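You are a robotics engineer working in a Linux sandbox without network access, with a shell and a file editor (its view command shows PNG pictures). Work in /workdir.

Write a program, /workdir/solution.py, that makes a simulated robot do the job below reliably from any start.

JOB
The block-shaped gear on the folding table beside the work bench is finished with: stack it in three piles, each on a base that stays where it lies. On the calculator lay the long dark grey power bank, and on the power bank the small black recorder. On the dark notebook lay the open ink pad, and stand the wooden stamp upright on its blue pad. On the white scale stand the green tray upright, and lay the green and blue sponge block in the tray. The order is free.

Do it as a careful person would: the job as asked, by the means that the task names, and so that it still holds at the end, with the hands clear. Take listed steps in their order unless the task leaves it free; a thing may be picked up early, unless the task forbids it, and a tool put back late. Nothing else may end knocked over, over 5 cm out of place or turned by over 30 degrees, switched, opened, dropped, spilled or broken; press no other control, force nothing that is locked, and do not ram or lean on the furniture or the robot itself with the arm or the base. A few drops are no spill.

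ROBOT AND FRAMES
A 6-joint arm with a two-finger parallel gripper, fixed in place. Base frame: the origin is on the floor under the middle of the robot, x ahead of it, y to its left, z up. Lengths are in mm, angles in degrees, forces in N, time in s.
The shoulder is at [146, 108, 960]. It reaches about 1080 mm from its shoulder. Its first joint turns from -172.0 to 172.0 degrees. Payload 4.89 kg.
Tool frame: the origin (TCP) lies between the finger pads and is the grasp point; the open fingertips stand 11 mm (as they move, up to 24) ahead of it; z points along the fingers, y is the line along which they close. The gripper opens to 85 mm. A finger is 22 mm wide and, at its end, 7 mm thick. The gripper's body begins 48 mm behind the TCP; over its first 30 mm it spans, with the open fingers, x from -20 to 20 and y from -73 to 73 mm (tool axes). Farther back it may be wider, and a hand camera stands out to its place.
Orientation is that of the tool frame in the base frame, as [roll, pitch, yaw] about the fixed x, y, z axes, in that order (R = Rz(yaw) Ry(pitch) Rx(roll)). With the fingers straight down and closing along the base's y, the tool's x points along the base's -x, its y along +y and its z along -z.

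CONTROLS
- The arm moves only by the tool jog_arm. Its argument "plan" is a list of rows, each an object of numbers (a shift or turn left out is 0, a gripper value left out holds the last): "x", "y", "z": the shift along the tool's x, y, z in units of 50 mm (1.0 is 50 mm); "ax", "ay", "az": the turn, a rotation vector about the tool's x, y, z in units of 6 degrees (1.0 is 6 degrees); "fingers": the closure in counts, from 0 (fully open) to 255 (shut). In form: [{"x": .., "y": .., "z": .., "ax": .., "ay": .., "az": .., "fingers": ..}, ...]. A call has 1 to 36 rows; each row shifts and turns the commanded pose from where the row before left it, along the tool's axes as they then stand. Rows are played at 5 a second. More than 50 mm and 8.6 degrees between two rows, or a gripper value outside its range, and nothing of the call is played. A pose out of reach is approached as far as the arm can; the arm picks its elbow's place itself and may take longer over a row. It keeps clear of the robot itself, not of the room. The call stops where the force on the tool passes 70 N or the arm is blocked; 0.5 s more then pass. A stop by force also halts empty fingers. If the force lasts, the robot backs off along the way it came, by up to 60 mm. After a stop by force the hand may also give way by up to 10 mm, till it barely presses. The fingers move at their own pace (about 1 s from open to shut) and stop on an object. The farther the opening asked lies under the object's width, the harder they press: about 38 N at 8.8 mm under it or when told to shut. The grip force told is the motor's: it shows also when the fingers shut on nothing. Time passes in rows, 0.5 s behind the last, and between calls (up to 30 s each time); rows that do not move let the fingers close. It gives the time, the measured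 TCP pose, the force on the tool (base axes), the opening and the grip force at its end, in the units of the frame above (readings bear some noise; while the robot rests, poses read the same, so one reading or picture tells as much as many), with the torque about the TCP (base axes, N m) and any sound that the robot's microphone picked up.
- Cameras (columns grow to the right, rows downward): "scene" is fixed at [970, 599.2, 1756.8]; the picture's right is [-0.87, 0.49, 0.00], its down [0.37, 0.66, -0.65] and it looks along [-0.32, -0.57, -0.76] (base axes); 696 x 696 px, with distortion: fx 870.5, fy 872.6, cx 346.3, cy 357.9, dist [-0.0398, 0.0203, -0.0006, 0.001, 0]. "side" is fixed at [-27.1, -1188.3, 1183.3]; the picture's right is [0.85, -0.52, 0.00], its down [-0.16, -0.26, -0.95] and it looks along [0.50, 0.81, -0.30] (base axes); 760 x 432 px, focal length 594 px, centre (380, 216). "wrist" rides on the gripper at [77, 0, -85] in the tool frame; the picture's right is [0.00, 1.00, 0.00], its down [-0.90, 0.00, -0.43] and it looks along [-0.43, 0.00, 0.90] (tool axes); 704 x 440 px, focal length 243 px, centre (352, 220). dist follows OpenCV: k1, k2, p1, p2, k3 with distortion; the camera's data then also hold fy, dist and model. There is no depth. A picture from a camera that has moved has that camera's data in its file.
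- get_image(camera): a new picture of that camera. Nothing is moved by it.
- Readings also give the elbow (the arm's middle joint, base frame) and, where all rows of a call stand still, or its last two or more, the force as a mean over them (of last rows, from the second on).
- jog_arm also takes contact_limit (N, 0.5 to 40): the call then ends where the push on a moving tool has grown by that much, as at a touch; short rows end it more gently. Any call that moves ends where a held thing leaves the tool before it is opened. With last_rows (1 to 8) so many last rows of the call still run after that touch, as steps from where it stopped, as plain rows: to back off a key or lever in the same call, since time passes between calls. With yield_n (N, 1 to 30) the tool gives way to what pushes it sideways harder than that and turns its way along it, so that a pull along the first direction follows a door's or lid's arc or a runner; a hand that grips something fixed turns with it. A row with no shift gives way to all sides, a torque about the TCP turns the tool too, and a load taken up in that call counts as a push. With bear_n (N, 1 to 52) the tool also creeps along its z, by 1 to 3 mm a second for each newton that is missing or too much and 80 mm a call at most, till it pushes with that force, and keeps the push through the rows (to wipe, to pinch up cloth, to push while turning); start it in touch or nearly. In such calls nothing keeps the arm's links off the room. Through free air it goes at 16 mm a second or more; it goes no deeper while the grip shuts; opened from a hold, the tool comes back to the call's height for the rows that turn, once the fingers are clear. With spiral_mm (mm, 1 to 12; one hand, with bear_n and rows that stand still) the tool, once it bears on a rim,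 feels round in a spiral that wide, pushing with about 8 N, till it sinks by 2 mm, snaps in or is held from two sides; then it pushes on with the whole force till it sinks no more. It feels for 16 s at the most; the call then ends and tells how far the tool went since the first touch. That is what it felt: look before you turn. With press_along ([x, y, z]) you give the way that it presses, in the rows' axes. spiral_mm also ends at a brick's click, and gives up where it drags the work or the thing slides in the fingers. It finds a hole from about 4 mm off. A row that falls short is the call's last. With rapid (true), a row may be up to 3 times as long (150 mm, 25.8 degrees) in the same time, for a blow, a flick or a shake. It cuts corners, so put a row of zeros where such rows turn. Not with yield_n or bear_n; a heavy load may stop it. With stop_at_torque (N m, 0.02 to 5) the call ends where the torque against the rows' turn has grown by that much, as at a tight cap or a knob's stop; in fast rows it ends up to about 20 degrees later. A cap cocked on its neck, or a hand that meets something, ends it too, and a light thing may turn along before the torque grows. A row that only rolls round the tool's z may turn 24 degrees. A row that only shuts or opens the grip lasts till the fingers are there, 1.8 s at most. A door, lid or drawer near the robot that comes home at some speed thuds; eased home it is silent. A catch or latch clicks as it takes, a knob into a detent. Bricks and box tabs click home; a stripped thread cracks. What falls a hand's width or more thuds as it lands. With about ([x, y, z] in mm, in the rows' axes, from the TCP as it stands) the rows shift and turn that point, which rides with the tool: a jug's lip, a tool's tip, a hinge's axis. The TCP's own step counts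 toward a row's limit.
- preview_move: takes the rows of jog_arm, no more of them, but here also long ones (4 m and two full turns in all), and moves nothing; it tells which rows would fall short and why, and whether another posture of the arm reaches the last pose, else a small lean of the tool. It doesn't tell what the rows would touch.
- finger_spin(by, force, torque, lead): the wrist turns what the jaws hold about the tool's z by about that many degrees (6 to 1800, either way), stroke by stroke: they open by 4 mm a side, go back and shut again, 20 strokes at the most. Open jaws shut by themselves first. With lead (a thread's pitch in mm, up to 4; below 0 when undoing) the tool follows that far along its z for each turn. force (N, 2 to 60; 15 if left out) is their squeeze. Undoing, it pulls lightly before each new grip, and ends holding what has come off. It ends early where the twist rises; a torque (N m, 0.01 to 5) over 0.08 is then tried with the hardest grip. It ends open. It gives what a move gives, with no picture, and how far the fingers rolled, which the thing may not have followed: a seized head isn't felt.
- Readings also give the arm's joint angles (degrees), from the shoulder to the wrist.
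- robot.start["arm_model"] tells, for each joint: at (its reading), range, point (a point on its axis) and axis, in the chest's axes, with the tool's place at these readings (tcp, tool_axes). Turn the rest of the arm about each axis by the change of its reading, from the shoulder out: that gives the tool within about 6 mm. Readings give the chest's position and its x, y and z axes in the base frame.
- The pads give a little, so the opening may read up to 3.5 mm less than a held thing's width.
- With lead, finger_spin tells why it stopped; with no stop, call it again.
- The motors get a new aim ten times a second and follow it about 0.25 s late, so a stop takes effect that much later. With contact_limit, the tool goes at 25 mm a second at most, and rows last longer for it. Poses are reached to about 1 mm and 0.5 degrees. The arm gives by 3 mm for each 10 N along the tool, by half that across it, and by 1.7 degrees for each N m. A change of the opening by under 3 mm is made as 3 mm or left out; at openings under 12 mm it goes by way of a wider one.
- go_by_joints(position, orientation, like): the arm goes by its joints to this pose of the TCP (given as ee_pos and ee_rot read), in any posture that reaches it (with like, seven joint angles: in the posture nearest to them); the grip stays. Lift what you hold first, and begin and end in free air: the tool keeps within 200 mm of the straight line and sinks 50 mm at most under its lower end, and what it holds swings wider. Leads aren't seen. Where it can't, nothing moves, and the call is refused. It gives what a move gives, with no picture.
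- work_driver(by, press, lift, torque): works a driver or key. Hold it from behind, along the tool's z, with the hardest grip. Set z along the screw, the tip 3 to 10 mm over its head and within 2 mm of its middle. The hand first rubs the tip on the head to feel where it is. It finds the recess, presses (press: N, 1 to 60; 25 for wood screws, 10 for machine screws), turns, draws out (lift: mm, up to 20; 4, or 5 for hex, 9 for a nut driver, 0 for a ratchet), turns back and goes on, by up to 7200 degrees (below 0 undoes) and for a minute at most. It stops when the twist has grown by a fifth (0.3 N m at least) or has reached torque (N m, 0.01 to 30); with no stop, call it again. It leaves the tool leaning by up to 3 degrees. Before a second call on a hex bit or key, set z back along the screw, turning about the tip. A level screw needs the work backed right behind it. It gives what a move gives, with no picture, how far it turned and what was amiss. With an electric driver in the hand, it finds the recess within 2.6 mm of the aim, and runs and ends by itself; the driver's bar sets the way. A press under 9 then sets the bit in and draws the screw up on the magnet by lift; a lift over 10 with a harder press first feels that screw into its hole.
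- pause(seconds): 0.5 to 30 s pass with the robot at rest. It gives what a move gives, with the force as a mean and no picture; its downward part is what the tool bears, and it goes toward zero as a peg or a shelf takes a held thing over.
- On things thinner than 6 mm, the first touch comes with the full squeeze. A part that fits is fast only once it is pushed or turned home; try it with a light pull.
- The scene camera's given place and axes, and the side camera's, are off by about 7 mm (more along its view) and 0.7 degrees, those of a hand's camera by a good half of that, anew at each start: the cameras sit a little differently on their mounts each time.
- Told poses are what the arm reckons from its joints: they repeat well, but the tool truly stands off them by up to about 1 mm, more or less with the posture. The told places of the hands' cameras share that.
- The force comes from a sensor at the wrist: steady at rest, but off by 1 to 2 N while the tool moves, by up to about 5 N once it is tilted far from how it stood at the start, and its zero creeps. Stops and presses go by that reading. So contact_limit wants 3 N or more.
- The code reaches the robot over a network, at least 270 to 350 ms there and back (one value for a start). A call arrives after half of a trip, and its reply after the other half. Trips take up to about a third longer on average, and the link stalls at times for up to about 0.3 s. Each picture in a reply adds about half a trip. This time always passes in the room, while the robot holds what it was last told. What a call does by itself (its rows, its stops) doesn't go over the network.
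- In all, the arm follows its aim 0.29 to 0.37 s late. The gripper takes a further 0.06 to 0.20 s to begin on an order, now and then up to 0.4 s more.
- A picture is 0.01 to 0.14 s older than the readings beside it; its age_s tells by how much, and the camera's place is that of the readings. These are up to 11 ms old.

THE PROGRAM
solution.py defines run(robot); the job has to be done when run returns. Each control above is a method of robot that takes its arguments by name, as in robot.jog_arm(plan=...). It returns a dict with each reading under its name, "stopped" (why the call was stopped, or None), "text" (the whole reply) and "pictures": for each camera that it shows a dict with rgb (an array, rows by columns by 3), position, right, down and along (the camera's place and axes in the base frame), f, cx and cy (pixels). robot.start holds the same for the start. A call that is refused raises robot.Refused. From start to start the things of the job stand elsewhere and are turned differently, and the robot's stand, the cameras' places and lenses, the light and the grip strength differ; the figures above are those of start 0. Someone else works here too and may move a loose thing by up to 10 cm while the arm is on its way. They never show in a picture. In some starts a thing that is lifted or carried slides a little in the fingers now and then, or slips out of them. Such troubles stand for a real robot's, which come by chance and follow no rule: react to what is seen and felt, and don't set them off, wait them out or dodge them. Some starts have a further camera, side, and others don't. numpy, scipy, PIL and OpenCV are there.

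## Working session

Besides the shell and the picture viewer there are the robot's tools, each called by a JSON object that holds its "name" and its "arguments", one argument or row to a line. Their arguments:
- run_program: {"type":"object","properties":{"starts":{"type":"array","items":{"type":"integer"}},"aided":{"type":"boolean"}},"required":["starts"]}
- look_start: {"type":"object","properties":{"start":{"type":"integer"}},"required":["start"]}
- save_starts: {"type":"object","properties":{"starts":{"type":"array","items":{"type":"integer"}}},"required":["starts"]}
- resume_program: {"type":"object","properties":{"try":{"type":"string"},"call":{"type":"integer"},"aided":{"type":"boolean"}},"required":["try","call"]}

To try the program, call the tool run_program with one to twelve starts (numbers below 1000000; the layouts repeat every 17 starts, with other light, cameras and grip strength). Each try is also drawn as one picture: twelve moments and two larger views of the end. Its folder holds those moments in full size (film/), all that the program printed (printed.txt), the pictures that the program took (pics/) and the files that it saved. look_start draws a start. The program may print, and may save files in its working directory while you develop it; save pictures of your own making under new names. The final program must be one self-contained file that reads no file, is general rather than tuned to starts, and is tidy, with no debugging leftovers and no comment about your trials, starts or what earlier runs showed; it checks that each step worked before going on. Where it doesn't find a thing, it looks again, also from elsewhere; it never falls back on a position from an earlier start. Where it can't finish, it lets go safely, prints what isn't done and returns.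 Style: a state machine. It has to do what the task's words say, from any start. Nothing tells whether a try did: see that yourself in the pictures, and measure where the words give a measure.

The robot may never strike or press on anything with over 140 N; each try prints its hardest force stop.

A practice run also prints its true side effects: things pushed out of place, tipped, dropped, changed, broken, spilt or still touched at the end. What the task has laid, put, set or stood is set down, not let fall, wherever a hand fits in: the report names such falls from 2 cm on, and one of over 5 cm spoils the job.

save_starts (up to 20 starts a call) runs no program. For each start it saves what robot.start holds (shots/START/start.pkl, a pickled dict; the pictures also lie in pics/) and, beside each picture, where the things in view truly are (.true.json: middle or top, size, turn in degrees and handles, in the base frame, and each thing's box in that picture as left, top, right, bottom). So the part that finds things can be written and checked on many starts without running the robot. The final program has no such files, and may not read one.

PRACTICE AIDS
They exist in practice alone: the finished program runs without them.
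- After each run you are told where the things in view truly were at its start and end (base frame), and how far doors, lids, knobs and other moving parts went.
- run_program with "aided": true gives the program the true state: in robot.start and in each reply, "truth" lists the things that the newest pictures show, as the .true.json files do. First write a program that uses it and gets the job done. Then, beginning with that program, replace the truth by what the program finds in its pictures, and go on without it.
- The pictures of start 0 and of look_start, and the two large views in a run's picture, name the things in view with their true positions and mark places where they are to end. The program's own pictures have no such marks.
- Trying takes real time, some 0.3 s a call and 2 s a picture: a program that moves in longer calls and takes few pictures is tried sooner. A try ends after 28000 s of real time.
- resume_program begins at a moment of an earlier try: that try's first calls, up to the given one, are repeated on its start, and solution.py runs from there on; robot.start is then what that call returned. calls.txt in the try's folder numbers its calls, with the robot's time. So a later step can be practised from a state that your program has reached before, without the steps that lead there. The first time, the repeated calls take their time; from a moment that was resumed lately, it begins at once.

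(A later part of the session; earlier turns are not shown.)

{"name": "run_program", "arguments": {
  "starts": [1012,1013,1014,1015,1016,1017,1018,1019,1020,1021,1022,1023],
  "aided": false
}}

```text
start 1012: the program ran to its end; ended at 453 s after 206 calls; force stops 0; side effects: none; picture: runs/025_start1012/film.png
truly, at the start (base frame, mm): power bank middle [540.0, -60.0, 714.0], turned 0.0 degrees; calculator middle [690.0, -150.0, 710.0], turned 0.0 degrees; small recorder middle [540.0, -210.0, 715.0], turned 141.0 degrees; ink pad middle [589.0, -572.0, 708.0], turned 58.0 degrees; notebook middle [900.0, 50.0, 706.0], turned -90.0 degrees; rubber stamp middle [479.0, 150.0, 734.0], turned -78.0 degrees; ink pad top [620.0, -591.0, 714.0], turned 58.0 degrees; green parts tray middle [700.0, -350.0, 717.0], turned -90.0 degrees; kitchen scale pan top [700.0, 88.0, 718.0], turned 0.0 degrees; sponge middle [550.0, -328.0, 716.0]; pass tray top [700.0, -350.0, 704.0], turned -90.0 degrees; power bank key middle [565.0, -1.0, 728.0], slid to -0.0 (shut 0.0, open 2.0); kitchen scale middle [700.0, 70.0, 709.0], turned 0.0 degrees; kitchen scale tare button middle [755.0, -16.0, 719.0], slid to -0.0 (shut 0.0, open 2.0)
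truly, at the end (base frame, mm): power bank middle [691.0, -149.0, 730.0], turned 0.0 degrees; calculator middle [690.0, -150.0, 710.0], turned 0.0 degrees; small recorder middle [692.0, -162.0, 758.0], turned -180.0 degrees; ink pad middle [902.0, 48.0, 721.0], turned 180.0 degrees; notebook middle [900.0, 50.0, 706.0], turned -90.0 degrees; rubber stamp middle [479.0, 150.0, 734.0], turned -78.0 degrees; ink pad top [902.0, 84.0, 727.0], turned 180.0 degrees; green parts tray middle [701.0, 88.0, 735.0], turned -90.0 degrees; kitchen scale pan top [700.0, 88.0, 718.0], turned 0.0 degrees; sponge middle [701.0, 89.0, 738.0]; pass tray top [701.0, 88.0, 722.0], turned -90.0 degrees; desk fan vanes middle [896.0, -306.0, 965.0], turned to -0.0 degrees (shut 0.0, open 180.0); power bank key middle [715.0, -91.0, 748.0], slid to -0.0 (shut 0.0, open 2.0); desk fan middle [889.0, -265.0, 899.0], turned 10.0 degrees; kitchen scale tare button middle [755.0, -16.0, 719.0], slid to -0.0 (shut 0.0, open 2.0); desk fan speed dial middle [901.0, -334.0, 747.0], turned to 0.0 degrees (shut 0.0, open 120.0)
truly, parts that move: power bank key slides from 0 (shut) to 2 (open) mm: -0 at the start, -0 to -0 on the way, -0 at the end; kitchen scale tare button slides from 0 (shut) to 2 (open) mm: -0 at the start, -0 to -0 on the way, -0 at the end; desk fan vanes turns from 0 (shut) to 180 (open) degrees: -0 at the start, -0 to -0 on the way, -0 at the end; desk fan speed dial turns from 0 (shut) to 120 (open) degrees: 0 at the start, 0 to 0 on the way, 0 at the end
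The ink pad slipped from the fingers.
The ink pad is not yet in its place on the notebook; trying again.
Not done: the stamp is not in its place on the ink pad.

start 1013: the program ran to its end; ended at 288 s after 138 calls; force stops 0; side effects: none; picture: runs/025_start1013/film.png
truly, at the start (base frame, mm): power bank middle [540.0, -10.0, 714.0], turned 0.0 degrees; calculator middle [657.0, -138.0, 710.0], turned 176.0 degrees; small recorder middle [537.0, -202.0, 715.0], turned 154.0 degrees; ink pad middle [626.0, -593.0, 708.0], turned -92.0 degrees; notebook middle [910.0, 179.0, 706.0], turned 0.0 degrees; rubber stamp middle [483.0, 220.0, 734.0], turned 85.0 degrees; ink pad top [590.0, -592.0, 714.0], turned -92.0 degrees; green parts tray middle [700.0, -300.0, 717.0], turned -90.0 degrees; kitchen scale pan top [700.0, 138.0, 718.0], turned 0.0 degrees; sponge middle [585.0, -326.0, 716.0]; pass tray top [700.0, -300.0, 704.0], turned -90.0 degrees; kitchen scale middle [700.0, 120.0, 709.0], turned 0.0 degrees; power bank key middle [565.0, 49.0, 728.0], slid to -0.0 (shut 0.0, open 2.0); kitchen scale tare button middle [755.0, 34.0, 719.0], slid to -0.0 (shut 0.0, open 2.0)
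truly, at the end (base frame, mm): power bank middle [657.0, -137.0, 730.0], turned -4.0 degrees; calculator middle [657.0, -138.0, 710.0], turned 176.0 degrees; small recorder middle [656.0, -148.0, 760.0], turned 176.0 degrees; ink pad middle [914.0, 179.0, 721.0], turned 1.0 degrees; notebook middle [910.0, 179.0, 706.0], turned 1.0 degrees; rubber stamp middle [915.0, 142.0, 761.0], turned 1.0 degrees; ink pad top [914.0, 143.0, 727.0], turned 1.0 degrees; green parts tray middle [702.0, 138.0, 735.0], turned -90.0 degrees; kitchen scale pan top [700.0, 138.0, 718.0], turned 0.0 degrees; sponge middle [701.0, 140.0, 738.0]; pass tray top [702.0, 138.0, 722.0], turned -90.0 degrees; power bank key middle [686.0, -79.0, 741.0], slid to -0.0 (shut 0.0, open 2.0); desk fan vanes middle [896.0, -256.0, 965.0], turned to -0.0 degrees (shut 0.0, open 180.0); desk fan middle [889.0, -215.0, 899.0], turned 10.0 degrees; kitchen scale tare button middle [755.0, 34.0, 719.0], slid to -0.0 (shut 0.0, open 2.0); desk fan speed dial middle [901.0, -284.0, 747.0], turned to 0.0 degrees (shut 0.0, open 120.0)
truly, parts that move: power bank key slides from 0 (shut) to 2 (open) mm: -0 at the start, -0 to -0 on the way, -0 at the end; kitchen scale tare button slides from 0 (shut) to 2 (open) mm: -0 at the start, -0 to -0 on the way, -0 at the end; desk fan vanes turns from 0 (shut) to 180 (open) degrees: -0 at the start, -0 to -0 on the way, -0 at the end; desk fan speed dial turns from 0 (shut) to 120 (open) degrees: 0 at the start, 0 to 0 on the way, 0 at the end
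All three piles are stacked.

start 1014: the program ran to its end; ended at 293 s after 138 calls; force stops 0; side effects: none; picture: runs/025_start1014/film.png
truly, at the start (base frame, mm): power bank middle [657.0, 23.0, 714.0], turned 3.0 degrees; calculator middle [790.0, -50.0, 710.0], turned 0.0 degrees; small recorder middle [625.0, -129.0, 715.0], turned 178.0 degrees; ink pad middle [718.0, -518.0, 708.0], turned -2.0 degrees; notebook middle [1000.0, 150.0, 706.0], turned -90.0 degrees; rubber stamp middle [627.0, 250.0, 734.0], turned 92.0 degrees; ink pad top [716.0, -554.0, 714.0], turned -2.0 degrees; green parts tray middle [800.0, -250.0, 717.0], turned -90.0 degrees; kitchen scale pan top [800.0, 188.0, 718.0], turned 0.0 degrees; sponge middle [648.0, -319.0, 716.0]; pass tray top [800.0, -250.0, 704.0], turned -90.0 degrees; power bank key middle [679.0, 83.0, 728.0], slid to -0.0 (shut 0.0, open 2.0); kitchen scale middle [800.0, 170.0, 709.0], turned 0.0 degrees; kitchen scale tare button middle [855.0, 84.0, 719.0], slid to -0.0 (shut 0.0, open 2.0)
truly, at the end (base frame, mm): power bank middle [790.0, -53.0, 730.0], turned 0.0 degrees; calculator middle [790.0, -50.0, 710.0], turned 0.0 degrees; small recorder middle [791.0, -65.0, 758.0], turned 179.0 degrees; ink pad middle [973.0, 148.0, 721.0], turned -90.0 degrees; notebook middle [1000.0, 150.0, 706.0], turned -90.0 degrees; rubber stamp middle [937.0, 148.0, 761.0], turned 90.0 degrees; ink pad top [937.0, 148.0, 727.0], turned -90.0 degrees; green parts tray middle [800.0, 188.0, 735.0], turned -90.0 degrees; kitchen scale pan top [800.0, 188.0, 718.0], turned 0.0 degrees; sponge middle [800.0, 188.0, 738.0]; pass tray top [800.0, 188.0, 722.0], turned -90.0 degrees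; power bank key middle [815.0, 5.0, 748.0], slid to -0.0 (shut 0.0, open 2.0); desk fan vanes middle [996.0, -206.0, 965.0], turned to -0.0 degrees (shut 0.0, open 180.0); desk fan middle [989.0, -165.0, 899.0], turned 10.0 degrees; kitchen scale tare button middle [855.0, 84.0, 719.0], slid to -0.0 (shut 0.0, open 2.0); desk fan speed dial middle [1001.0, -234.0, 747.0], turned to 0.0 degrees (shut 0.0, open 120.0)
truly, parts that move: power bank key slides from 0 (shut) to 2 (open) mm: -0 at the start, -0 to -0 on the way, -0 at the end; kitchen scale tare button slides from 0 (shut) to 2 (open) mm: -0 at the start, -0 to -0 on the way, -0 at the end; desk fan vanes turns from 0 (shut) to 180 (open) degrees: -0 at the start, -0 to -0 on the way, -0 at the end; desk fan speed dial turns from 0 (shut) to 120 (open) degrees: 0 at the start, 0 to 0 on the way, 0 at the end
The ink pad slipped from the fingers.
All three piles are stacked.

start 1015: the program ran to its end; ended at 293 s after 141 calls; force stops 0; side effects: none; picture: runs/025_start1015/film.png
truly, at the start (base frame, mm): power bank middle [590.0, -10.0, 714.0], turned 0.0 degrees; calculator middle [740.0, -100.0, 710.0], turned 0.0 degrees; small recorder middle [605.0, -213.0, 715.0], turned -60.0 degrees; ink pad middle [667.0, -584.0, 708.0], turned -172.0 degrees; notebook middle [950.0, 100.0, 706.0], turned -90.0 degrees; rubber stamp middle [591.0, 134.0, 734.0], turned 56.0 degrees; ink pad top [662.0, -548.0, 714.0], turned -172.0 degrees; green parts tray middle [750.0, -300.0, 717.0], turned -90.0 degrees; kitchen scale pan top [750.0, 138.0, 718.0], turned 0.0 degrees; sponge middle [605.0, -355.0, 716.0]; pass tray top [750.0, -300.0, 704.0], turned -90.0 degrees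; power bank key middle [615.0, 49.0, 728.0], slid to -0.0 (shut 0.0, open 2.0); kitchen scale middle [750.0, 120.0, 709.0], turned 0.0 degrees; kitchen scale tare button middle [805.0, 34.0, 719.0], slid to -0.0 (shut 0.0, open 2.0)
truly, at the end (base frame, mm): power bank middle [741.0, -102.0, 730.0], turned -1.0 degrees; calculator middle [740.0, -100.0, 710.0], turned 0.0 degrees; small recorder middle [742.0, -92.0, 761.0], turned -1.0 degrees; ink pad middle [951.0, 97.0, 721.0], turned -90.0 degrees; notebook middle [950.0, 100.0, 706.0], turned -90.0 degrees; rubber stamp middle [915.0, 97.0, 761.0], turned 92.0 degrees; ink pad top [915.0, 97.0, 727.0], turned -90.0 degrees; green parts tray middle [750.0, 138.0, 735.0], turned -90.0 degrees; kitchen scale pan top [750.0, 138.0, 718.0], turned 0.0 degrees; sponge middle [750.0, 138.0, 738.0]; pass tray top [750.0, 138.0, 722.0], turned -90.0 degrees; desk fan vanes middle [946.0, -256.0, 965.0], turned to -0.0 degrees (shut 0.0, open 180.0); desk fan middle [939.0, -215.0, 899.0], turned 10.0 degrees; kitchen scale tare button middle [805.0, 34.0, 719.0], slid to -0.0 (shut 0.0, open 2.0); desk fan speed dial middle [951.0, -284.0, 747.0], turned to 0.0 degrees (shut 0.0, open 120.0); folding table middle [799.0, -251.0, 350.0], turned -84.0 degrees
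truly, parts that move: power bank key slides from 0 (shut) to 2 (open) mm: -0 at the start, -0 to 1.5 on the way, -0 at the end; kitchen scale tare button slides from 0 (shut) to 2 (open) mm: -0 at the start, -0 to -0 on the way, -0 at the end; desk fan vanes turns from 0 (shut) to 180 (open) degrees: -0 at the start, -0 to -0 on the way, -0 at the end; desk fan speed dial turns from 0 (shut) to 120 (open) degrees: 0 at the start, 0 to 0 on the way, 0 at the end
All three piles are stacked.

start 1016: the program ran to its end; ended at 299 s after 141 calls; force stops 0; side effects: none; picture: runs/025_start1016/film.png
truly, at the start (base frame, mm): power bank middle [626.0, 1.0, 714.0], turned -87.0 degrees; calculator middle [790.0, -50.0, 710.0], turned 0.0 degrees; small recorder middle [650.0, -130.0, 715.0], turned -90.0 degrees; ink pad middle [729.0, -489.0, 708.0], turned -88.0 degrees; notebook middle [1000.0, 150.0, 706.0], turned -90.0 degrees; rubber stamp middle [567.0, 225.0, 734.0], turned 130.0 degrees; ink pad top [693.0, -490.0, 714.0], turned -88.0 degrees; green parts tray middle [800.0, -250.0, 717.0], turned -90.0 degrees; kitchen scale pan top [800.0, 188.0, 718.0], turned 0.0 degrees; sponge middle [635.0, -218.0, 716.0]; pass tray top [800.0, -250.0, 704.0], turned -90.0 degrees; sticky notes middle [710.0, -670.0, 705.0], turned -90.0 degrees
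truly, at the end (base frame, mm): power bank middle [791.0, -54.0, 730.0], turned -180.0 degrees; calculator middle [790.0, -50.0, 710.0], turned 0.0 degrees; small recorder middle [790.0, -41.0, 760.0], turned -179.0 degrees; ink pad middle [972.0, 161.0, 721.0], turned -90.0 degrees; notebook middle [1000.0, 150.0, 706.0], turned -90.0 degrees; rubber stamp middle [936.0, 162.0, 761.0], turned 91.0 degrees; ink pad top [936.0, 161.0, 727.0], turned -90.0 degrees; green parts tray middle [799.0, 188.0, 735.0], turned -90.0 degrees; kitchen scale pan top [800.0, 188.0, 718.0], turned 0.0 degrees; sponge middle [799.0, 191.0, 738.0]; pass tray top [799.0, 188.0, 722.0], turned -90.0 degrees; power bank key middle [766.0, -114.0, 741.0], slid to -0.0 (shut 0.0, open 2.0); desk fan vanes middle [996.0, -206.0, 965.0], turned to -0.0 degrees (shut 0.0, open 180.0); desk fan middle [989.0, -165.0, 899.0], turned 10.0 degrees; kitchen scale tare button middle [855.0, 84.0, 719.0], slid to -0.0 (shut 0.0, open 2.0); desk fan speed dial middle [1001.0, -234.0, 747.0], turned to 0.0 degrees (shut 0.0, open 120.0)
truly, parts that move: desk fan vanes turns from 0 (shut) to 180 (open) degrees: -0 at the start, -0 to -0 on the way, -0 at the end; desk fan speed dial turns from 0 (shut) to 120 (open) degrees: 0 at the start, 0 to 0 on the way, 0 at the end; power bank key slides from 0 (shut) to 2 (open) mm: -0 at the start, -0 to -0 on the way, -0 at the end; kitchen scale tare button slides from 0 (shut) to 2 (open) mm: -0 at the start, -0 to -0 on the way, -0 at the end
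All three piles are stacked.

start 1017: the program ran to its end; ended at 282 s after 134 calls; force stops 0; side effects: none; picture: runs/025_start1017/film.png
truly, at the start (base frame, mm): power bank middle [590.0, -60.0, 714.0], turned 0.0 degrees; calculator middle [740.0, -150.0, 710.0], turned 0.0 degrees; small recorder middle [574.0, -220.0, 715.0], turned -92.0 degrees; ink pad middle [628.0, -532.0, 708.0], turned -169.0 degrees; notebook middle [950.0, 50.0, 706.0], turned -90.0 degrees; rubber stamp middle [529.0, 97.0, 734.0], turned 166.0 degrees; ink pad top [621.0, -496.0, 714.0], turned -169.0 degrees; green parts tray middle [750.0, -350.0, 717.0], turned -90.0 degrees; kitchen scale pan top [750.0, 88.0, 718.0], turned 0.0 degrees; sponge middle [589.0, -331.0, 716.0]; pass tray top [750.0, -350.0, 704.0], turned -90.0 degrees; power bank key middle [615.0, -1.0, 728.0], slid to -0.0 (shut 0.0, open 2.0); kitchen scale middle [750.0, 70.0, 709.0], turned 0.0 degrees; kitchen scale tare button middle [805.0, -16.0, 719.0], slid to -0.0 (shut 0.0, open 2.0)
truly, at the end (base frame, mm): power bank middle [741.0, -151.0, 730.0], turned 0.0 degrees; calculator middle [740.0, -150.0, 710.0], turned 0.0 degrees; small recorder middle [741.0, -166.0, 758.0], turned -180.0 degrees; ink pad middle [952.0, 46.0, 721.0], turned -90.0 degrees; notebook middle [950.0, 50.0, 706.0], turned -90.0 degrees; rubber stamp middle [916.0, 47.0, 761.0], turned 89.0 degrees; ink pad top [916.0, 46.0, 727.0], turned -90.0 degrees; green parts tray middle [750.0, 98.0, 735.0], turned -90.0 degrees; kitchen scale pan top [750.0, 88.0, 718.0], turned 0.0 degrees; sponge middle [750.0, 97.0, 738.0]; pass tray top [750.0, 98.0, 722.0], turned -90.0 degrees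; power bank key middle [765.0, -93.0, 748.0], slid to -0.0 (shut 0.0, open 2.0); desk fan vanes middle [946.0, -306.0, 965.0], turned to -0.0 degrees (shut 0.0, open 180.0); desk fan middle [939.0, -265.0, 899.0], turned 10.0 degrees; kitchen scale tare button middle [805.0, -16.0, 719.0], slid to -0.0 (shut 0.0, open 2.0); kitchen scale middle [750.0, 70.0, 709.0], turned 0.0 degrees
truly, parts that move: power bank key slides from 0 (shut) to 2 (open) mm: -0 at the start, -0 to -0 on the way, -0 at the end; kitchen scale tare button slides from 0 (shut) to 2 (open) mm: -0 at the start, -0 to -0 on the way, -0 at the end; desk fan vanes turns from 0 (shut) to 180 (open) degrees: -0 at the start, -0 to -0 on the way, -0 at the end; desk fan speed dial turns from 0 (shut) to 120 (open) degrees: 0 at the start, 0 to 0 on the way, 0 at the end
All three piles are stacked.

start 1018: the program ran to its end; ended at 297 s after 134 calls; force stops 0; side effects: none; picture: runs/025_start1018/film.png
truly, at the start (base frame, mm): power bank middle [590.0, 40.0, 714.0], turned 0.0 degrees; calculator middle [740.0, -50.0, 710.0], turned 0.0 degrees; small recorder middle [623.0, -128.0, 715.0], turned -2.0 degrees; ink pad middle [696.0, -473.0, 708.0], turned 178.0 degrees; notebook middle [959.0, 116.0, 706.0], turned -162.0 degrees; rubber stamp middle [510.0, 255.0, 734.0], turned -159.0 degrees; ink pad top [697.0, -437.0, 714.0], turned 178.0 degrees; green parts tray middle [750.0, -250.0, 717.0], turned -90.0 degrees; kitchen scale pan top [750.0, 188.0, 718.0], turned 0.0 degrees; sponge middle [642.0, -260.0, 716.0]; pass tray top [750.0, -250.0, 704.0], turned -90.0 degrees
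truly, at the end (base frame, mm): power bank middle [741.0, -51.0, 730.0], turned 0.0 degrees; calculator middle [740.0, -50.0, 710.0], turned 0.0 degrees; small recorder middle [741.0, -64.0, 758.0], turned 0.0 degrees; ink pad middle [939.0, 122.0, 721.0], turned -162.0 degrees; notebook middle [959.0, 116.0, 706.0], turned -162.0 degrees; rubber stamp middle [929.0, 158.0, 761.0], turned -162.0 degrees; ink pad top [928.0, 157.0, 727.0], turned -162.0 degrees; green parts tray middle [752.0, 188.0, 735.0], turned -90.0 degrees; kitchen scale pan top [750.0, 188.0, 718.0], turned 0.0 degrees; sponge middle [752.0, 189.0, 738.0]; pass tray top [752.0, 188.0, 722.0], turned -90.0 degrees; power bank key middle [766.0, 7.0, 748.0], slid to -0.0 (shut 0.0, open 2.0); desk fan vanes middle [946.0, -206.0, 965.0], turned to -0.0 degrees (shut 0.0, open 180.0); desk fan middle [939.0, -165.0, 899.0], turned 10.0 degrees; kitchen scale tare button middle [805.0, 84.0, 719.0], slid to -0.0 (shut 0.0, open 2.0); desk fan speed dial middle [951.0, -234.0, 747.0], turned to 0.0 degrees (shut 0.0, open 120.0)
truly, parts that move: desk fan vanes turns from 0 (shut) to 180 (open) degrees: -0 at the start, -0 to -0 on the way, -0 at the end; desk fan speed dial turns from 0 (shut) to 120 (open) degrees: 0 at the start, 0 to 0 on the way, 0 at the end; power bank key slides from 0 (shut) to 2 (open) mm: -0 at the start, -0 to -0 on the way, -0 at the end; kitchen scale tare button slides from 0 (shut) to 2 (open) mm: -0 at the start, -0 to -0 on the way, -0 at the end
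All three piles are stacked.

start 1019: the program ran to its end; ended at 394 s after 189 calls; force stops 0; side effects: none; picture: runs/025_start1019/film.png
truly, at the start (base frame, mm): power bank middle [566.0, -34.0, 714.0], turned -173.0 degrees; calculator middle [740.0, -100.0, 710.0], turned 0.0 degrees; small recorder middle [603.0, -194.0, 715.0], turned 24.0 degrees; ink pad middle [634.0, -533.0, 708.0], turned 63.0 degrees; notebook middle [950.0, 100.0, 706.0], turned -90.0 degrees; rubber stamp middle [587.0, 233.0, 734.0], turned 106.0 degrees; ink pad top [666.0, -550.0, 714.0], turned 63.0 degrees; green parts tray middle [750.0, -300.0, 717.0], turned -90.0 degrees; kitchen scale pan top [750.0, 138.0, 718.0], turned 0.0 degrees; sponge middle [629.0, -347.0, 716.0]; pass tray top [750.0, -300.0, 704.0], turned -90.0 degrees; power bank key middle [549.0, -96.0, 728.0], slid to -0.0 (shut 0.0, open 2.0)
truly, at the end (base frame, mm): power bank middle [739.0, -104.0, 730.0], turned 180.0 degrees; calculator middle [740.0, -100.0, 710.0], turned 0.0 degrees; small recorder middle [739.0, -93.0, 759.0], turned 180.0 degrees; ink pad middle [952.0, 96.0, 721.0], turned -90.0 degrees; notebook middle [950.0, 100.0, 706.0], turned -90.0 degrees; rubber stamp middle [918.0, 94.0, 761.0], turned 90.0 degrees; ink pad top [916.0, 96.0, 727.0], turned -90.0 degrees; green parts tray middle [752.0, 139.0, 735.0], turned -91.0 degrees; kitchen scale pan top [750.0, 138.0, 718.0], turned 0.0 degrees; sponge middle [752.0, 139.0, 738.0]; pass tray top [752.0, 139.0, 722.0], turned -91.0 degrees; power bank key middle [714.0, -164.0, 741.0], slid to -0.0 (shut 0.0, open 2.0); desk fan vanes middle [946.0, -256.0, 965.0], turned to -0.0 degrees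 (shut 0.0, open 180.0); desk fan middle [939.0, -215.0, 899.0], turned 10.0 degrees; kitchen scale tare button middle [805.0, 34.0, 719.0], slid to -0.0 (shut 0.0, open 2.0); kitchen scale middle [750.0, 120.0, 709.0], turned 0.0 degrees
truly, parts that move: power bank key slides from 0 (shut) to 2 (open) mm: -0 at the start, -0 to -0 on the way, -0 at the end; desk fan vanes turns from 0 (shut) to 180 (open) degrees: -0 at the start, -0 to -0 on the way, -0 at the end; desk fan speed dial turns from 0 (shut) to 120 (open) degrees: 0 at the start, 0 to 0 on the way, 0 at the end; kitchen scale tare button slides from 0 (shut) to 2 (open) mm: -0 at the start, -0 to -0 on the way, -0 at the end
The tray slipped from the fingers.
The tray is not yet in its place on the scale; trying again.
The recorder is not yet in its place on the power bank; trying again.
All three piles are stacked.

start 1020: the program ran to its end; ended at 292 s after 135 calls; force stops 0; side effects: none; picture: runs/025_start1020/film.png
truly, at the start (base frame, mm): power bank middle [540.0, -10.0, 714.0], turned 0.0 degrees; calculator middle [690.0, -100.0, 710.0], turned 0.0 degrees; small recorder middle [549.0, -155.0, 715.0], turned 0.0 degrees; ink pad middle [585.0, -530.0, 708.0], turned 66.0 degrees; notebook middle [900.0, 100.0, 706.0], turned -90.0 degrees; rubber stamp middle [546.0, 172.0, 734.0], turned -17.0 degrees; ink pad top [618.0, -545.0, 714.0], turned 66.0 degrees; green parts tray middle [700.0, -300.0, 717.0], turned -90.0 degrees; kitchen scale pan top [700.0, 138.0, 718.0], turned 0.0 degrees; sponge middle [570.0, -368.0, 716.0]; pass tray top [700.0, -300.0, 704.0], turned -90.0 degrees; power bank key middle [565.0, 49.0, 728.0], slid to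 -0.0 (shut 0.0, open 2.0); kitchen scale middle [700.0, 120.0, 709.0], turned 0.0 degrees; kitchen scale tare button middle [755.0, 34.0, 719.0], slid to -0.0 (shut 0.0, open 2.0)
truly, at the end (base frame, mm): power bank middle [692.0, -101.0, 730.0], turned 0.0 degrees; calculator middle [690.0, -100.0, 710.0], turned 0.0 degrees; small recorder middle [692.0, -113.0, 758.0], turned 0.0 degrees; ink pad middle [904.0, 97.0, 721.0], turned 180.0 degrees; notebook middle [900.0, 100.0, 706.0], turned -90.0 degrees; rubber stamp middle [904.0, 133.0, 761.0], turned 1.0 degrees; ink pad top [904.0, 133.0, 727.0], turned 180.0 degrees; green parts tray middle [701.0, 139.0, 735.0], turned -90.0 degrees; kitchen scale pan top [700.0, 138.0, 718.0], turned 0.0 degrees; sponge middle [701.0, 140.0, 738.0]; pass tray top [701.0, 139.0, 722.0], turned -90.0 degrees; power bank key middle [717.0, -43.0, 748.0], slid to -0.0 (shut 0.0, open 2.0); desk fan vanes middle [896.0, -256.0, 965.0], turned to -0.0 degrees (shut 0.0, open 180.0); desk fan middle [889.0, -215.0, 899.0], turned 10.0 degrees; kitchen scale tare button middle [755.0, 34.0, 719.0], slid to -0.0 (shut 0.0, open 2.0); desk fan speed dial middle [901.0, -284.0, 747.0], turned to 0.0 degrees (shut 0.0, open 120.0)
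truly, parts that move: power bank key slides from 0 (shut) to 2 (open) mm: -0 at the start, -0 to -0 on the way, -0 at the end; kitchen scale tare button slides from 0 (shut) to 2 (open) mm: -0 at the start, -0 to -0 on the way, -0 at the end; desk fan vanes turns from 0 (shut) to 180 (open) degrees: -0 at the start, -0 to -0 on the way, -0 at the end; desk fan speed dial turns from 0 (shut) to 120 (open) degrees: 0 at the start, 0 to 0 on the way, 0 at the end
All three piles are stacked.

start 1021: the program ran to its end; ended at 282 s after 135 calls; force stops 0; side effects: none; picture: runs/025_start1021/film.png
truly, at the start (base frame, mm): power bank middle [590.0, 40.0, 714.0], turned 0.0 degrees; calculator middle [740.0, -50.0, 710.0], turned 0.0 degrees; small recorder middle [624.0, -123.0, 715.0], turned 134.0 degrees; ink pad middle [658.0, -415.0, 708.0], turned 94.0 degrees; notebook middle [932.0, 122.0, 706.0], turned 180.0 degrees; rubber stamp middle [523.0, 185.0, 734.0], turned 171.0 degrees; ink pad top [694.0, -412.0, 714.0], turned 94.0 degrees; green parts tray middle [750.0, -250.0, 717.0], turned -90.0 degrees; kitchen scale pan top [750.0, 188.0, 718.0], turned 0.0 degrees; sponge middle [589.0, -241.0, 716.0]; pass tray top [750.0, -250.0, 704.0], turned -90.0 degrees; power bank key middle [615.0, 99.0, 728.0], slid to -0.0 (shut 0.0, open 2.0); kitchen scale tare button middle [805.0, 84.0, 719.0], slid to -0.0 (shut 0.0, open 2.0); kitchen scale middle [750.0, 170.0, 709.0], turned 0.0 degrees; desk fan vanes middle [946.0, -206.0, 965.0], turned to -0.0 degrees (shut 0.0, open 180.0); desk fan middle [939.0, -165.0, 899.0], turned 10.0 degrees
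truly, at the end (base frame, mm): power bank middle [742.0, -50.0, 730.0], turned 0.0 degrees; calculator middle [740.0, -50.0, 710.0], turned 0.0 degrees; small recorder middle [742.0, -62.0, 758.0], turned 0.0 degrees; ink pad middle [915.0, 134.0, 721.0], turned 180.0 degrees; notebook middle [932.0, 122.0, 706.0], turned 180.0 degrees; rubber stamp middle [914.0, 170.0, 761.0], turned -179.0 degrees; ink pad top [915.0, 170.0, 727.0], turned 180.0 degrees; green parts tray middle [750.0, 189.0, 735.0], turned -90.0 degrees; kitchen scale pan top [750.0, 188.0, 718.0], turned 0.0 degrees; sponge middle [750.0, 189.0, 738.0]; pass tray top [750.0, 189.0, 722.0], turned -90.0 degrees; desk fan vanes middle [946.0, -206.0, 965.0], turned to -0.0 degrees (shut 0.0, open 180.0); power bank key middle [767.0, 8.0, 748.0], slid to -0.0 (shut 0.0, open 2.0); desk fan middle [939.0, -165.0, 899.0], turned 10.0 degrees; kitchen scale tare button middle [805.0, 84.0, 719.0], slid to -0.0 (shut 0.0, open 2.0); desk fan speed dial middle [951.0, -234.0, 747.0], turned to 0.0 degrees (shut 0.0, open 120.0)
truly, parts that move: power bank key slides from 0 (shut) to 2 (open) mm: -0 at the start, -0 to -0 on the way, -0 at the end; kitchen scale tare button slides from 0 (shut) to 2 (open) mm: -0 at the start, -0 to -0 on the way, -0 at the end; desk fan vanes turns from 0 (shut) to 180 (open) degrees: -0 at the start, -0 to -0 on the way, -0 at the end; desk fan speed dial turns from 0 (shut) to 120 (open) degrees: 0 at the start, 0 to 0 on the way, 0 at the end
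All three piles are stacked.

start 1022: the program ran to its end; ended at 348 s after 168 calls; force stops 0; side effects: none; picture: runs/025_start1022/film.png
truly, at the start (base frame, mm): power bank middle [576.0, -43.0, 714.0], turned 150.0 degrees; calculator middle [740.0, -100.0, 710.0], turned 0.0 degrees; small recorder middle [620.0, -219.0, 715.0], turned 180.0 degrees; ink pad middle [643.0, -524.0, 708.0], turned 77.0 degrees; notebook middle [950.0, 100.0, 706.0], turned -90.0 degrees; rubber stamp middle [584.0, 125.0, 734.0], turned -97.0 degrees; ink pad top [678.0, -532.0, 714.0], turned 77.0 degrees; green parts tray middle [750.0, -300.0, 717.0], turned -90.0 degrees; kitchen scale pan top [750.0, 138.0, 718.0], turned 0.0 degrees; sponge middle [628.0, -383.0, 716.0]; pass tray top [750.0, -300.0, 704.0], turned -90.0 degrees; sticky notes middle [660.0, -720.0, 705.0], turned -90.0 degrees
truly, at the end (base frame, mm): power bank middle [740.0, -102.0, 730.0], turned 0.0 degrees; calculator middle [740.0, -100.0, 710.0], turned 0.0 degrees; small recorder middle [740.0, -116.0, 758.0], turned 180.0 degrees; ink pad middle [951.0, 96.0, 721.0], turned -90.0 degrees; notebook middle [950.0, 100.0, 706.0], turned -90.0 degrees; rubber stamp middle [918.0, 96.0, 761.0], turned -91.0 degrees; ink pad top [915.0, 96.0, 727.0], turned -90.0 degrees; green parts tray middle [751.0, 137.0, 735.0], turned -90.0 degrees; kitchen scale pan top [750.0, 138.0, 718.0], turned 0.0 degrees; sponge middle [750.0, 132.0, 738.0]; pass tray top [751.0, 137.0, 722.0], turned -90.0 degrees; power bank key middle [765.0, -44.0, 748.0], slid to -0.0 (shut 0.0, open 2.0); desk fan vanes middle [946.0, -256.0, 965.0], turned to 0.0 degrees (shut 0.0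, open 180.0); desk fan middle [939.0, -215.0, 899.0], turned 10.0 degrees; kitchen scale tare button middle [805.0, 34.0, 719.0], slid to -0.0 (shut 0.0, open 2.0); desk fan speed dial middle [951.0, -284.0, 747.0], turned to 0.0 degrees (shut 0.0, open 120.0)
truly, parts that move: desk fan vanes turns from 0 (shut) to 180 (open) degrees: -0 at the start, -0 to -0 on the way, 0 at the end; desk fan speed dial turns from 0 (shut) to 120 (open) degrees: 0 at the start, 0 to 0 on the way, 0 at the end; power bank key slides from 0 (shut) to 2 (open) mm: -0 at the start, -0 to -0 on the way, -0 at the end; kitchen scale tare button slides from 0 (shut) to 2 (open) mm: -0 at the start, -0 to -0 on the way, -0 at the end
The ink pad slipped from the fingers.
The ink pad is not yet in its place on the notebook; trying again.
The ink pad is not yet in its place on the notebook; trying again.
All three piles are stacked.

start 1023: the program ran to its end; ended at 280 s after 135 calls; force stops 0; side effects: none; picture: runs/025_start1023/film.png
truly, at the start (base frame, mm): power bank middle [540.0, -60.0, 714.0], turned 0.0 degrees; calculator middle [690.0, -150.0, 710.0], turned 0.0 degrees; small recorder middle [549.0, -246.0, 715.0], turned -124.0 degrees; ink pad middle [568.0, -568.0, 708.0], turned 108.0 degrees; notebook middle [900.0, 50.0, 706.0], turned -90.0 degrees; rubber stamp middle [538.0, 84.0, 734.0], turned -156.0 degrees; ink pad top [603.0, -557.0, 714.0], turned 108.0 degrees; green parts tray middle [700.0, -350.0, 717.0], turned -90.0 degrees; kitchen scale pan top [700.0, 88.0, 718.0], turned 0.0 degrees; sponge middle [542.0, -415.0, 716.0]; pass tray top [700.0, -350.0, 704.0], turned -90.0 degrees; power bank key middle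 [565.0, -1.0, 728.0], slid to -0.0 (shut 0.0, open 2.0); kitchen scale middle [700.0, 70.0, 709.0], turned 0.0 degrees; kitchen scale tare button middle [755.0, -16.0, 719.0], slid to -0.0 (shut 0.0, open 2.0)
truly, at the end (base frame, mm): power bank middle [691.0, -151.0, 730.0], turned 0.0 degrees; calculator middle [690.0, -150.0, 710.0], turned 0.0 degrees; small recorder middle [690.0, -165.0, 758.0], turned -180.0 degrees; ink pad middle [899.0, 46.0, 721.0], turned 180.0 degrees; notebook middle [900.0, 50.0, 706.0], turned -90.0 degrees; rubber stamp middle [899.0, 82.0, 761.0], turned -179.0 degrees; ink pad top [899.0, 82.0, 727.0], turned 180.0 degrees; green parts tray middle [701.0, 88.0, 735.0], turned 0.0 degrees; kitchen scale pan top [700.0, 88.0, 718.0], turned 0.0 degrees; sponge middle [703.0, 93.0, 738.0]; pass tray top [701.0, 88.0, 722.0], turned 0.0 degrees; power bank key middle [716.0, -93.0, 748.0], slid to -0.0 (shut 0.0, open 2.0); desk fan vanes middle [896.0, -306.0, 965.0], turned to -0.0 degrees (shut 0.0, open 180.0); desk fan middle [889.0, -265.0, 899.0], turned 10.0 degrees; kitchen scale tare button middle [755.0, -16.0, 719.0], slid to -0.0 (shut 0.0, open 2.0); kitchen scale middle [700.0, 70.0, 709.0], turned 0.0 degrees
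truly, parts that move: power bank key slides from 0 (shut) to 2 (open) mm: -0 at the start, -0 to -0 on the way, -0 at the end; kitchen scale tare button slides from 0 (shut) to 2 (open) mm: -0 at the start, -0 to -0 on the way, -0 at the end; desk fan vanes turns from 0 (shut) to 180 (open) degrees: -0 at the start, -0 to -0 on the way, -0 at the end; desk fan speed dial turns from 0 (shut) to 120 (open) degrees: 0 at the start, 0 to 0 on the way, 0 at the end
All three piles are stacked.
```

View /workdir/runs/025_start1012/film.png

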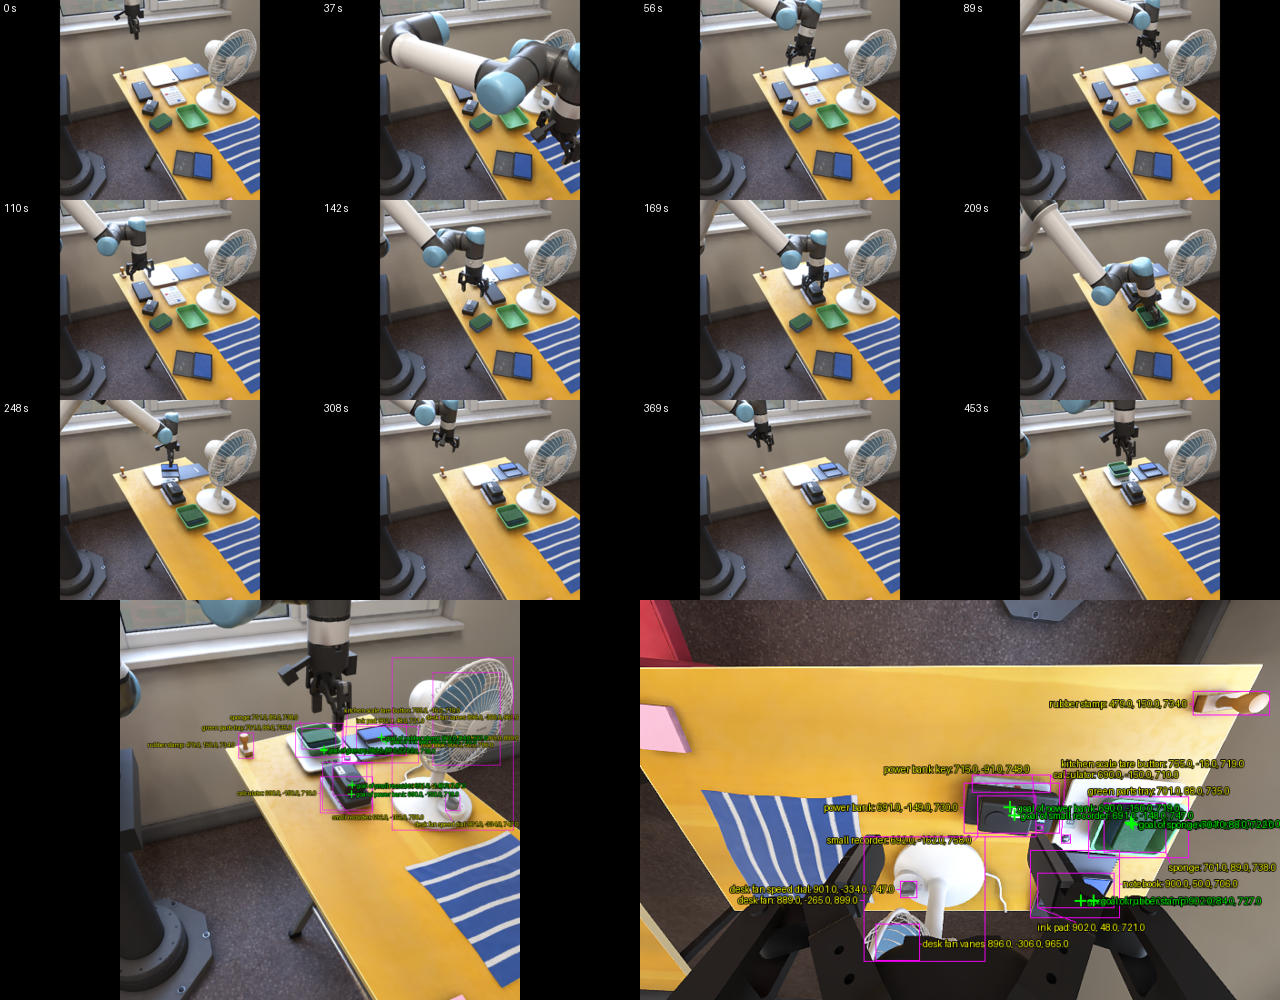

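```bash
cd /workdir; ls runs/025_start1012 runs/025_start1012/pics | head -120; sed -n 1,400p runs/025_start1012/calls.txt | cut -c1-150 | sed -n 60,215p
```

```text
runs/025_start1012:
calls.txt
film
film.png
pics
printed.txt
solution.py

runs/025_start1012/pics:
000_scene.json
000_scene.png
000_side.json
000_side.png
000_wrist.json
000_wrist.png
003_wrist.json
003_wrist.png
005_wrist.json
005_wrist.png
008_wrist.json
008_wrist.png
011_wrist.json
011_wrist.png
013_wrist.json
013_wrist.png
016_wrist.json
016_wrist.png
018_wrist.json
018_wrist.png
021_wrist.json
021_wrist.png
023_wrist.json
023_wrist.png
026_wrist.json
026_wrist.png
029_wrist.json
029_wrist.png
031_wrist.json
031_wrist.png
034_wrist.json
034_wrist.png
036_wrist.json
036_wrist.png
039_wrist.json
039_wrist.png
041_wrist.json
041_wrist.png
044_wrist.json
044_wrist.png
047_wrist.json
047_wrist.png
050_wrist.json
050_wrist.png
052_wrist.json
052_wrist.png
055_wrist.json
055_wrist.png
057_wrist.json
057_wrist.png
061_wrist.json
061_wrist.png
065_wrist.json
065_wrist.png
070_wrist.json
070_wrist.png
077_wrist.json
077_wrist.png
081_wrist.json
081_wrist.png
086_wrist.json
086_wrist.png
090_wrist.json
090_wrist.png
095_wrist.json
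095_wrist.png
103_wrist.json
103_wrist.png
106_wrist.json
106_wrist.png
110_wrist.json
110_wrist.png
114_wrist.json
114_wrist.png
119_wrist.json
119_wrist.png
127_wrist.json
127_wrist.png
130_wrist.json
130_wrist.png
133_wrist.json
133_wrist.png
136_wrist.json
136_wrist.png
147_wrist.json
147_wrist.png
149_wrist.json
149_wrist.png
153_wrist.json
153_wrist.png
156_wrist.json
156_wrist.png
161_wrist.json
161_wrist.png
163_wrist.json
163_wrist.png
169_wrist.json
169_wrist.png
172_wrist.json
172_wrist.png
174_wrist.json
174_wrist.png
177_wrist.json
177_wrist.png
179_wrist.json
179_wrist.png
181_wrist.json
181_wrist.png
184_wrist.json
184_wrist.png
186_wrist.json
60 138.3 s get_image
61 142.1 s jog_arm
62 144.1 s jog_arm
63 144.4 s get_image
64 146.7 s jog_arm
65 147.8 s jog_arm
66 150.8 s jog_arm
67 151.1 s get_image
68 152.9 s jog_arm
69 154.1 s jog_arm
70 157.0 s jog_arm
71 157.3 s get_image
72 159.3 s jog_arm
73 161.2 s jog_arm
74 163.7 s jog_arm
75 164.1 s get_image
76 167.3 s jog_arm
77 168.9 s jog_arm
78 170.8 s jog_arm
79 172.1 s jog_arm
80 173.9 s jog_arm
81 175.4 s jog_arm
82 175.8 s get_image
83 178.3 s jog_arm
84 178.6 s get_image
85 184.7 s jog_arm
86 187.7 s jog_arm
87 188.1 s get_image
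88 189.8 s jog_arm
89 190.9 s jog_arm
90 193.7 s jog_arm
91 194.1 s get_image
92 196.1 s jog_arm
93 197.9 s jog_arm
94 200.5 s jog_arm
95 200.9 s get_image
96 207.5 s jog_arm
97 209.1 s jog_arm
98 210.7 s jog_arm
99 212.2 s jog_arm
100 216.8 s jog_arm
101 218.4 s jog_arm
102 218.7 s get_image
103 222.2 s jog_arm
104 222.7 s get_image
105 224.7 s jog_arm
106 228.2 s jog_arm
107 228.5 s get_image
108 230.0 s jog_arm
109 232.2 s jog_arm
110 232.5 s get_image
111 234.6 s jog_arm
112 236.7 s jog_arm
113 244.9 s jog_arm
114 246.1 s jog_arm
115 247.7 s jog_arm
116 248.9 s jog_arm
117 250.4 s jog_arm
118 252.0 s jog_arm
119 252.3 s get_image
120 257.0 s jog_arm
121 257.3 s get_image
122 262.4 s jog_arm
123 265.2 s jog_arm
124 265.7 s get_image
125 267.5 s jog_arm
126 270.0 s jog_arm
127 270.3 s get_image
128 272.4 s jog_arm
129 274.3 s jog_arm
130 276.4 s jog_arm
131 276.8 s get_image
132 278.4 s jog_arm
133 278.8 s get_image
134 282.5 s jog_arm
135 284.1 s jog_arm
136 285.5 s jog_arm
137 287.2 s jog_arm
138 290.8 s jog_arm
139 291.1 s get_image
140 294.5 s jog_arm
141 294.9 s get_image
142 299.8 s jog_arm
143 300.1 s get_image
144 307.5 s jog_arm
145 307.9 s get_image
146 314.3 s jog_arm
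147 314.6 s get_image
148 323.3 s jog_arm
149 323.6 s get_image
150 325.9 s jog_arm
151 326.3 s get_image
152 328.5 s jog_arm
153 328.9 s get_image
154 331.1 s jog_arm
155 331.5 s get_image
156 337.4 s jog_arm
157 337.8 s get_image
158 342.6 s jog_arm
159 342.9 s get_image
160 350.4 s jog_arm
161 350.7 s get_image
162 358.4 s jog_arm
163 358.8 s get_image
164 361.1 s jog_arm
165 361.4 s get_image
166 363.6 s jog_arm
167 364.0 s get_image
168 369.3 s jog_arm
169 369.6 s get_image
170 375.4 s jog_arm
171 375.7 s get_image
172 380.6 s jog_arm
173 381.0 s get_image
174 388.7 s jog_arm
175 388.9 s get_image
176 391.2 s jog_arm
177 391.5 s get_image
178 393.9 s jog_arm
179 394.2 s get_image
180 401.1 s jog_arm
181 403.6 s jog_arm
182 403.9 s get_image
183 406.3 s jog_arm
184 407.5 s jog_arm
185 410.9 s jog_arm
186 411.2 s get_image
187 413.2 s jog_arm
188 415.3 s jog_arm
189 420.4 s jog_arm
190 420.7 s get_image
191 423.3 s jog_arm
192 423.7 s get_image
193 428.3 s jog_arm
194 429.9 s jog_arm
195 431.9 s jog_arm
196 433.4 s jog_arm
197 435.9 s jog_arm
198 438.7 s jog_arm
199 439.1 s get_image
200 442.8 s jog_arm
201 443.2 s get_image
202 446.0 s jog_arm
203 446.4 s get_image
204 449.1 s jog_arm
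205 449.4 s get_image
206 453.1 s jog_arm
```

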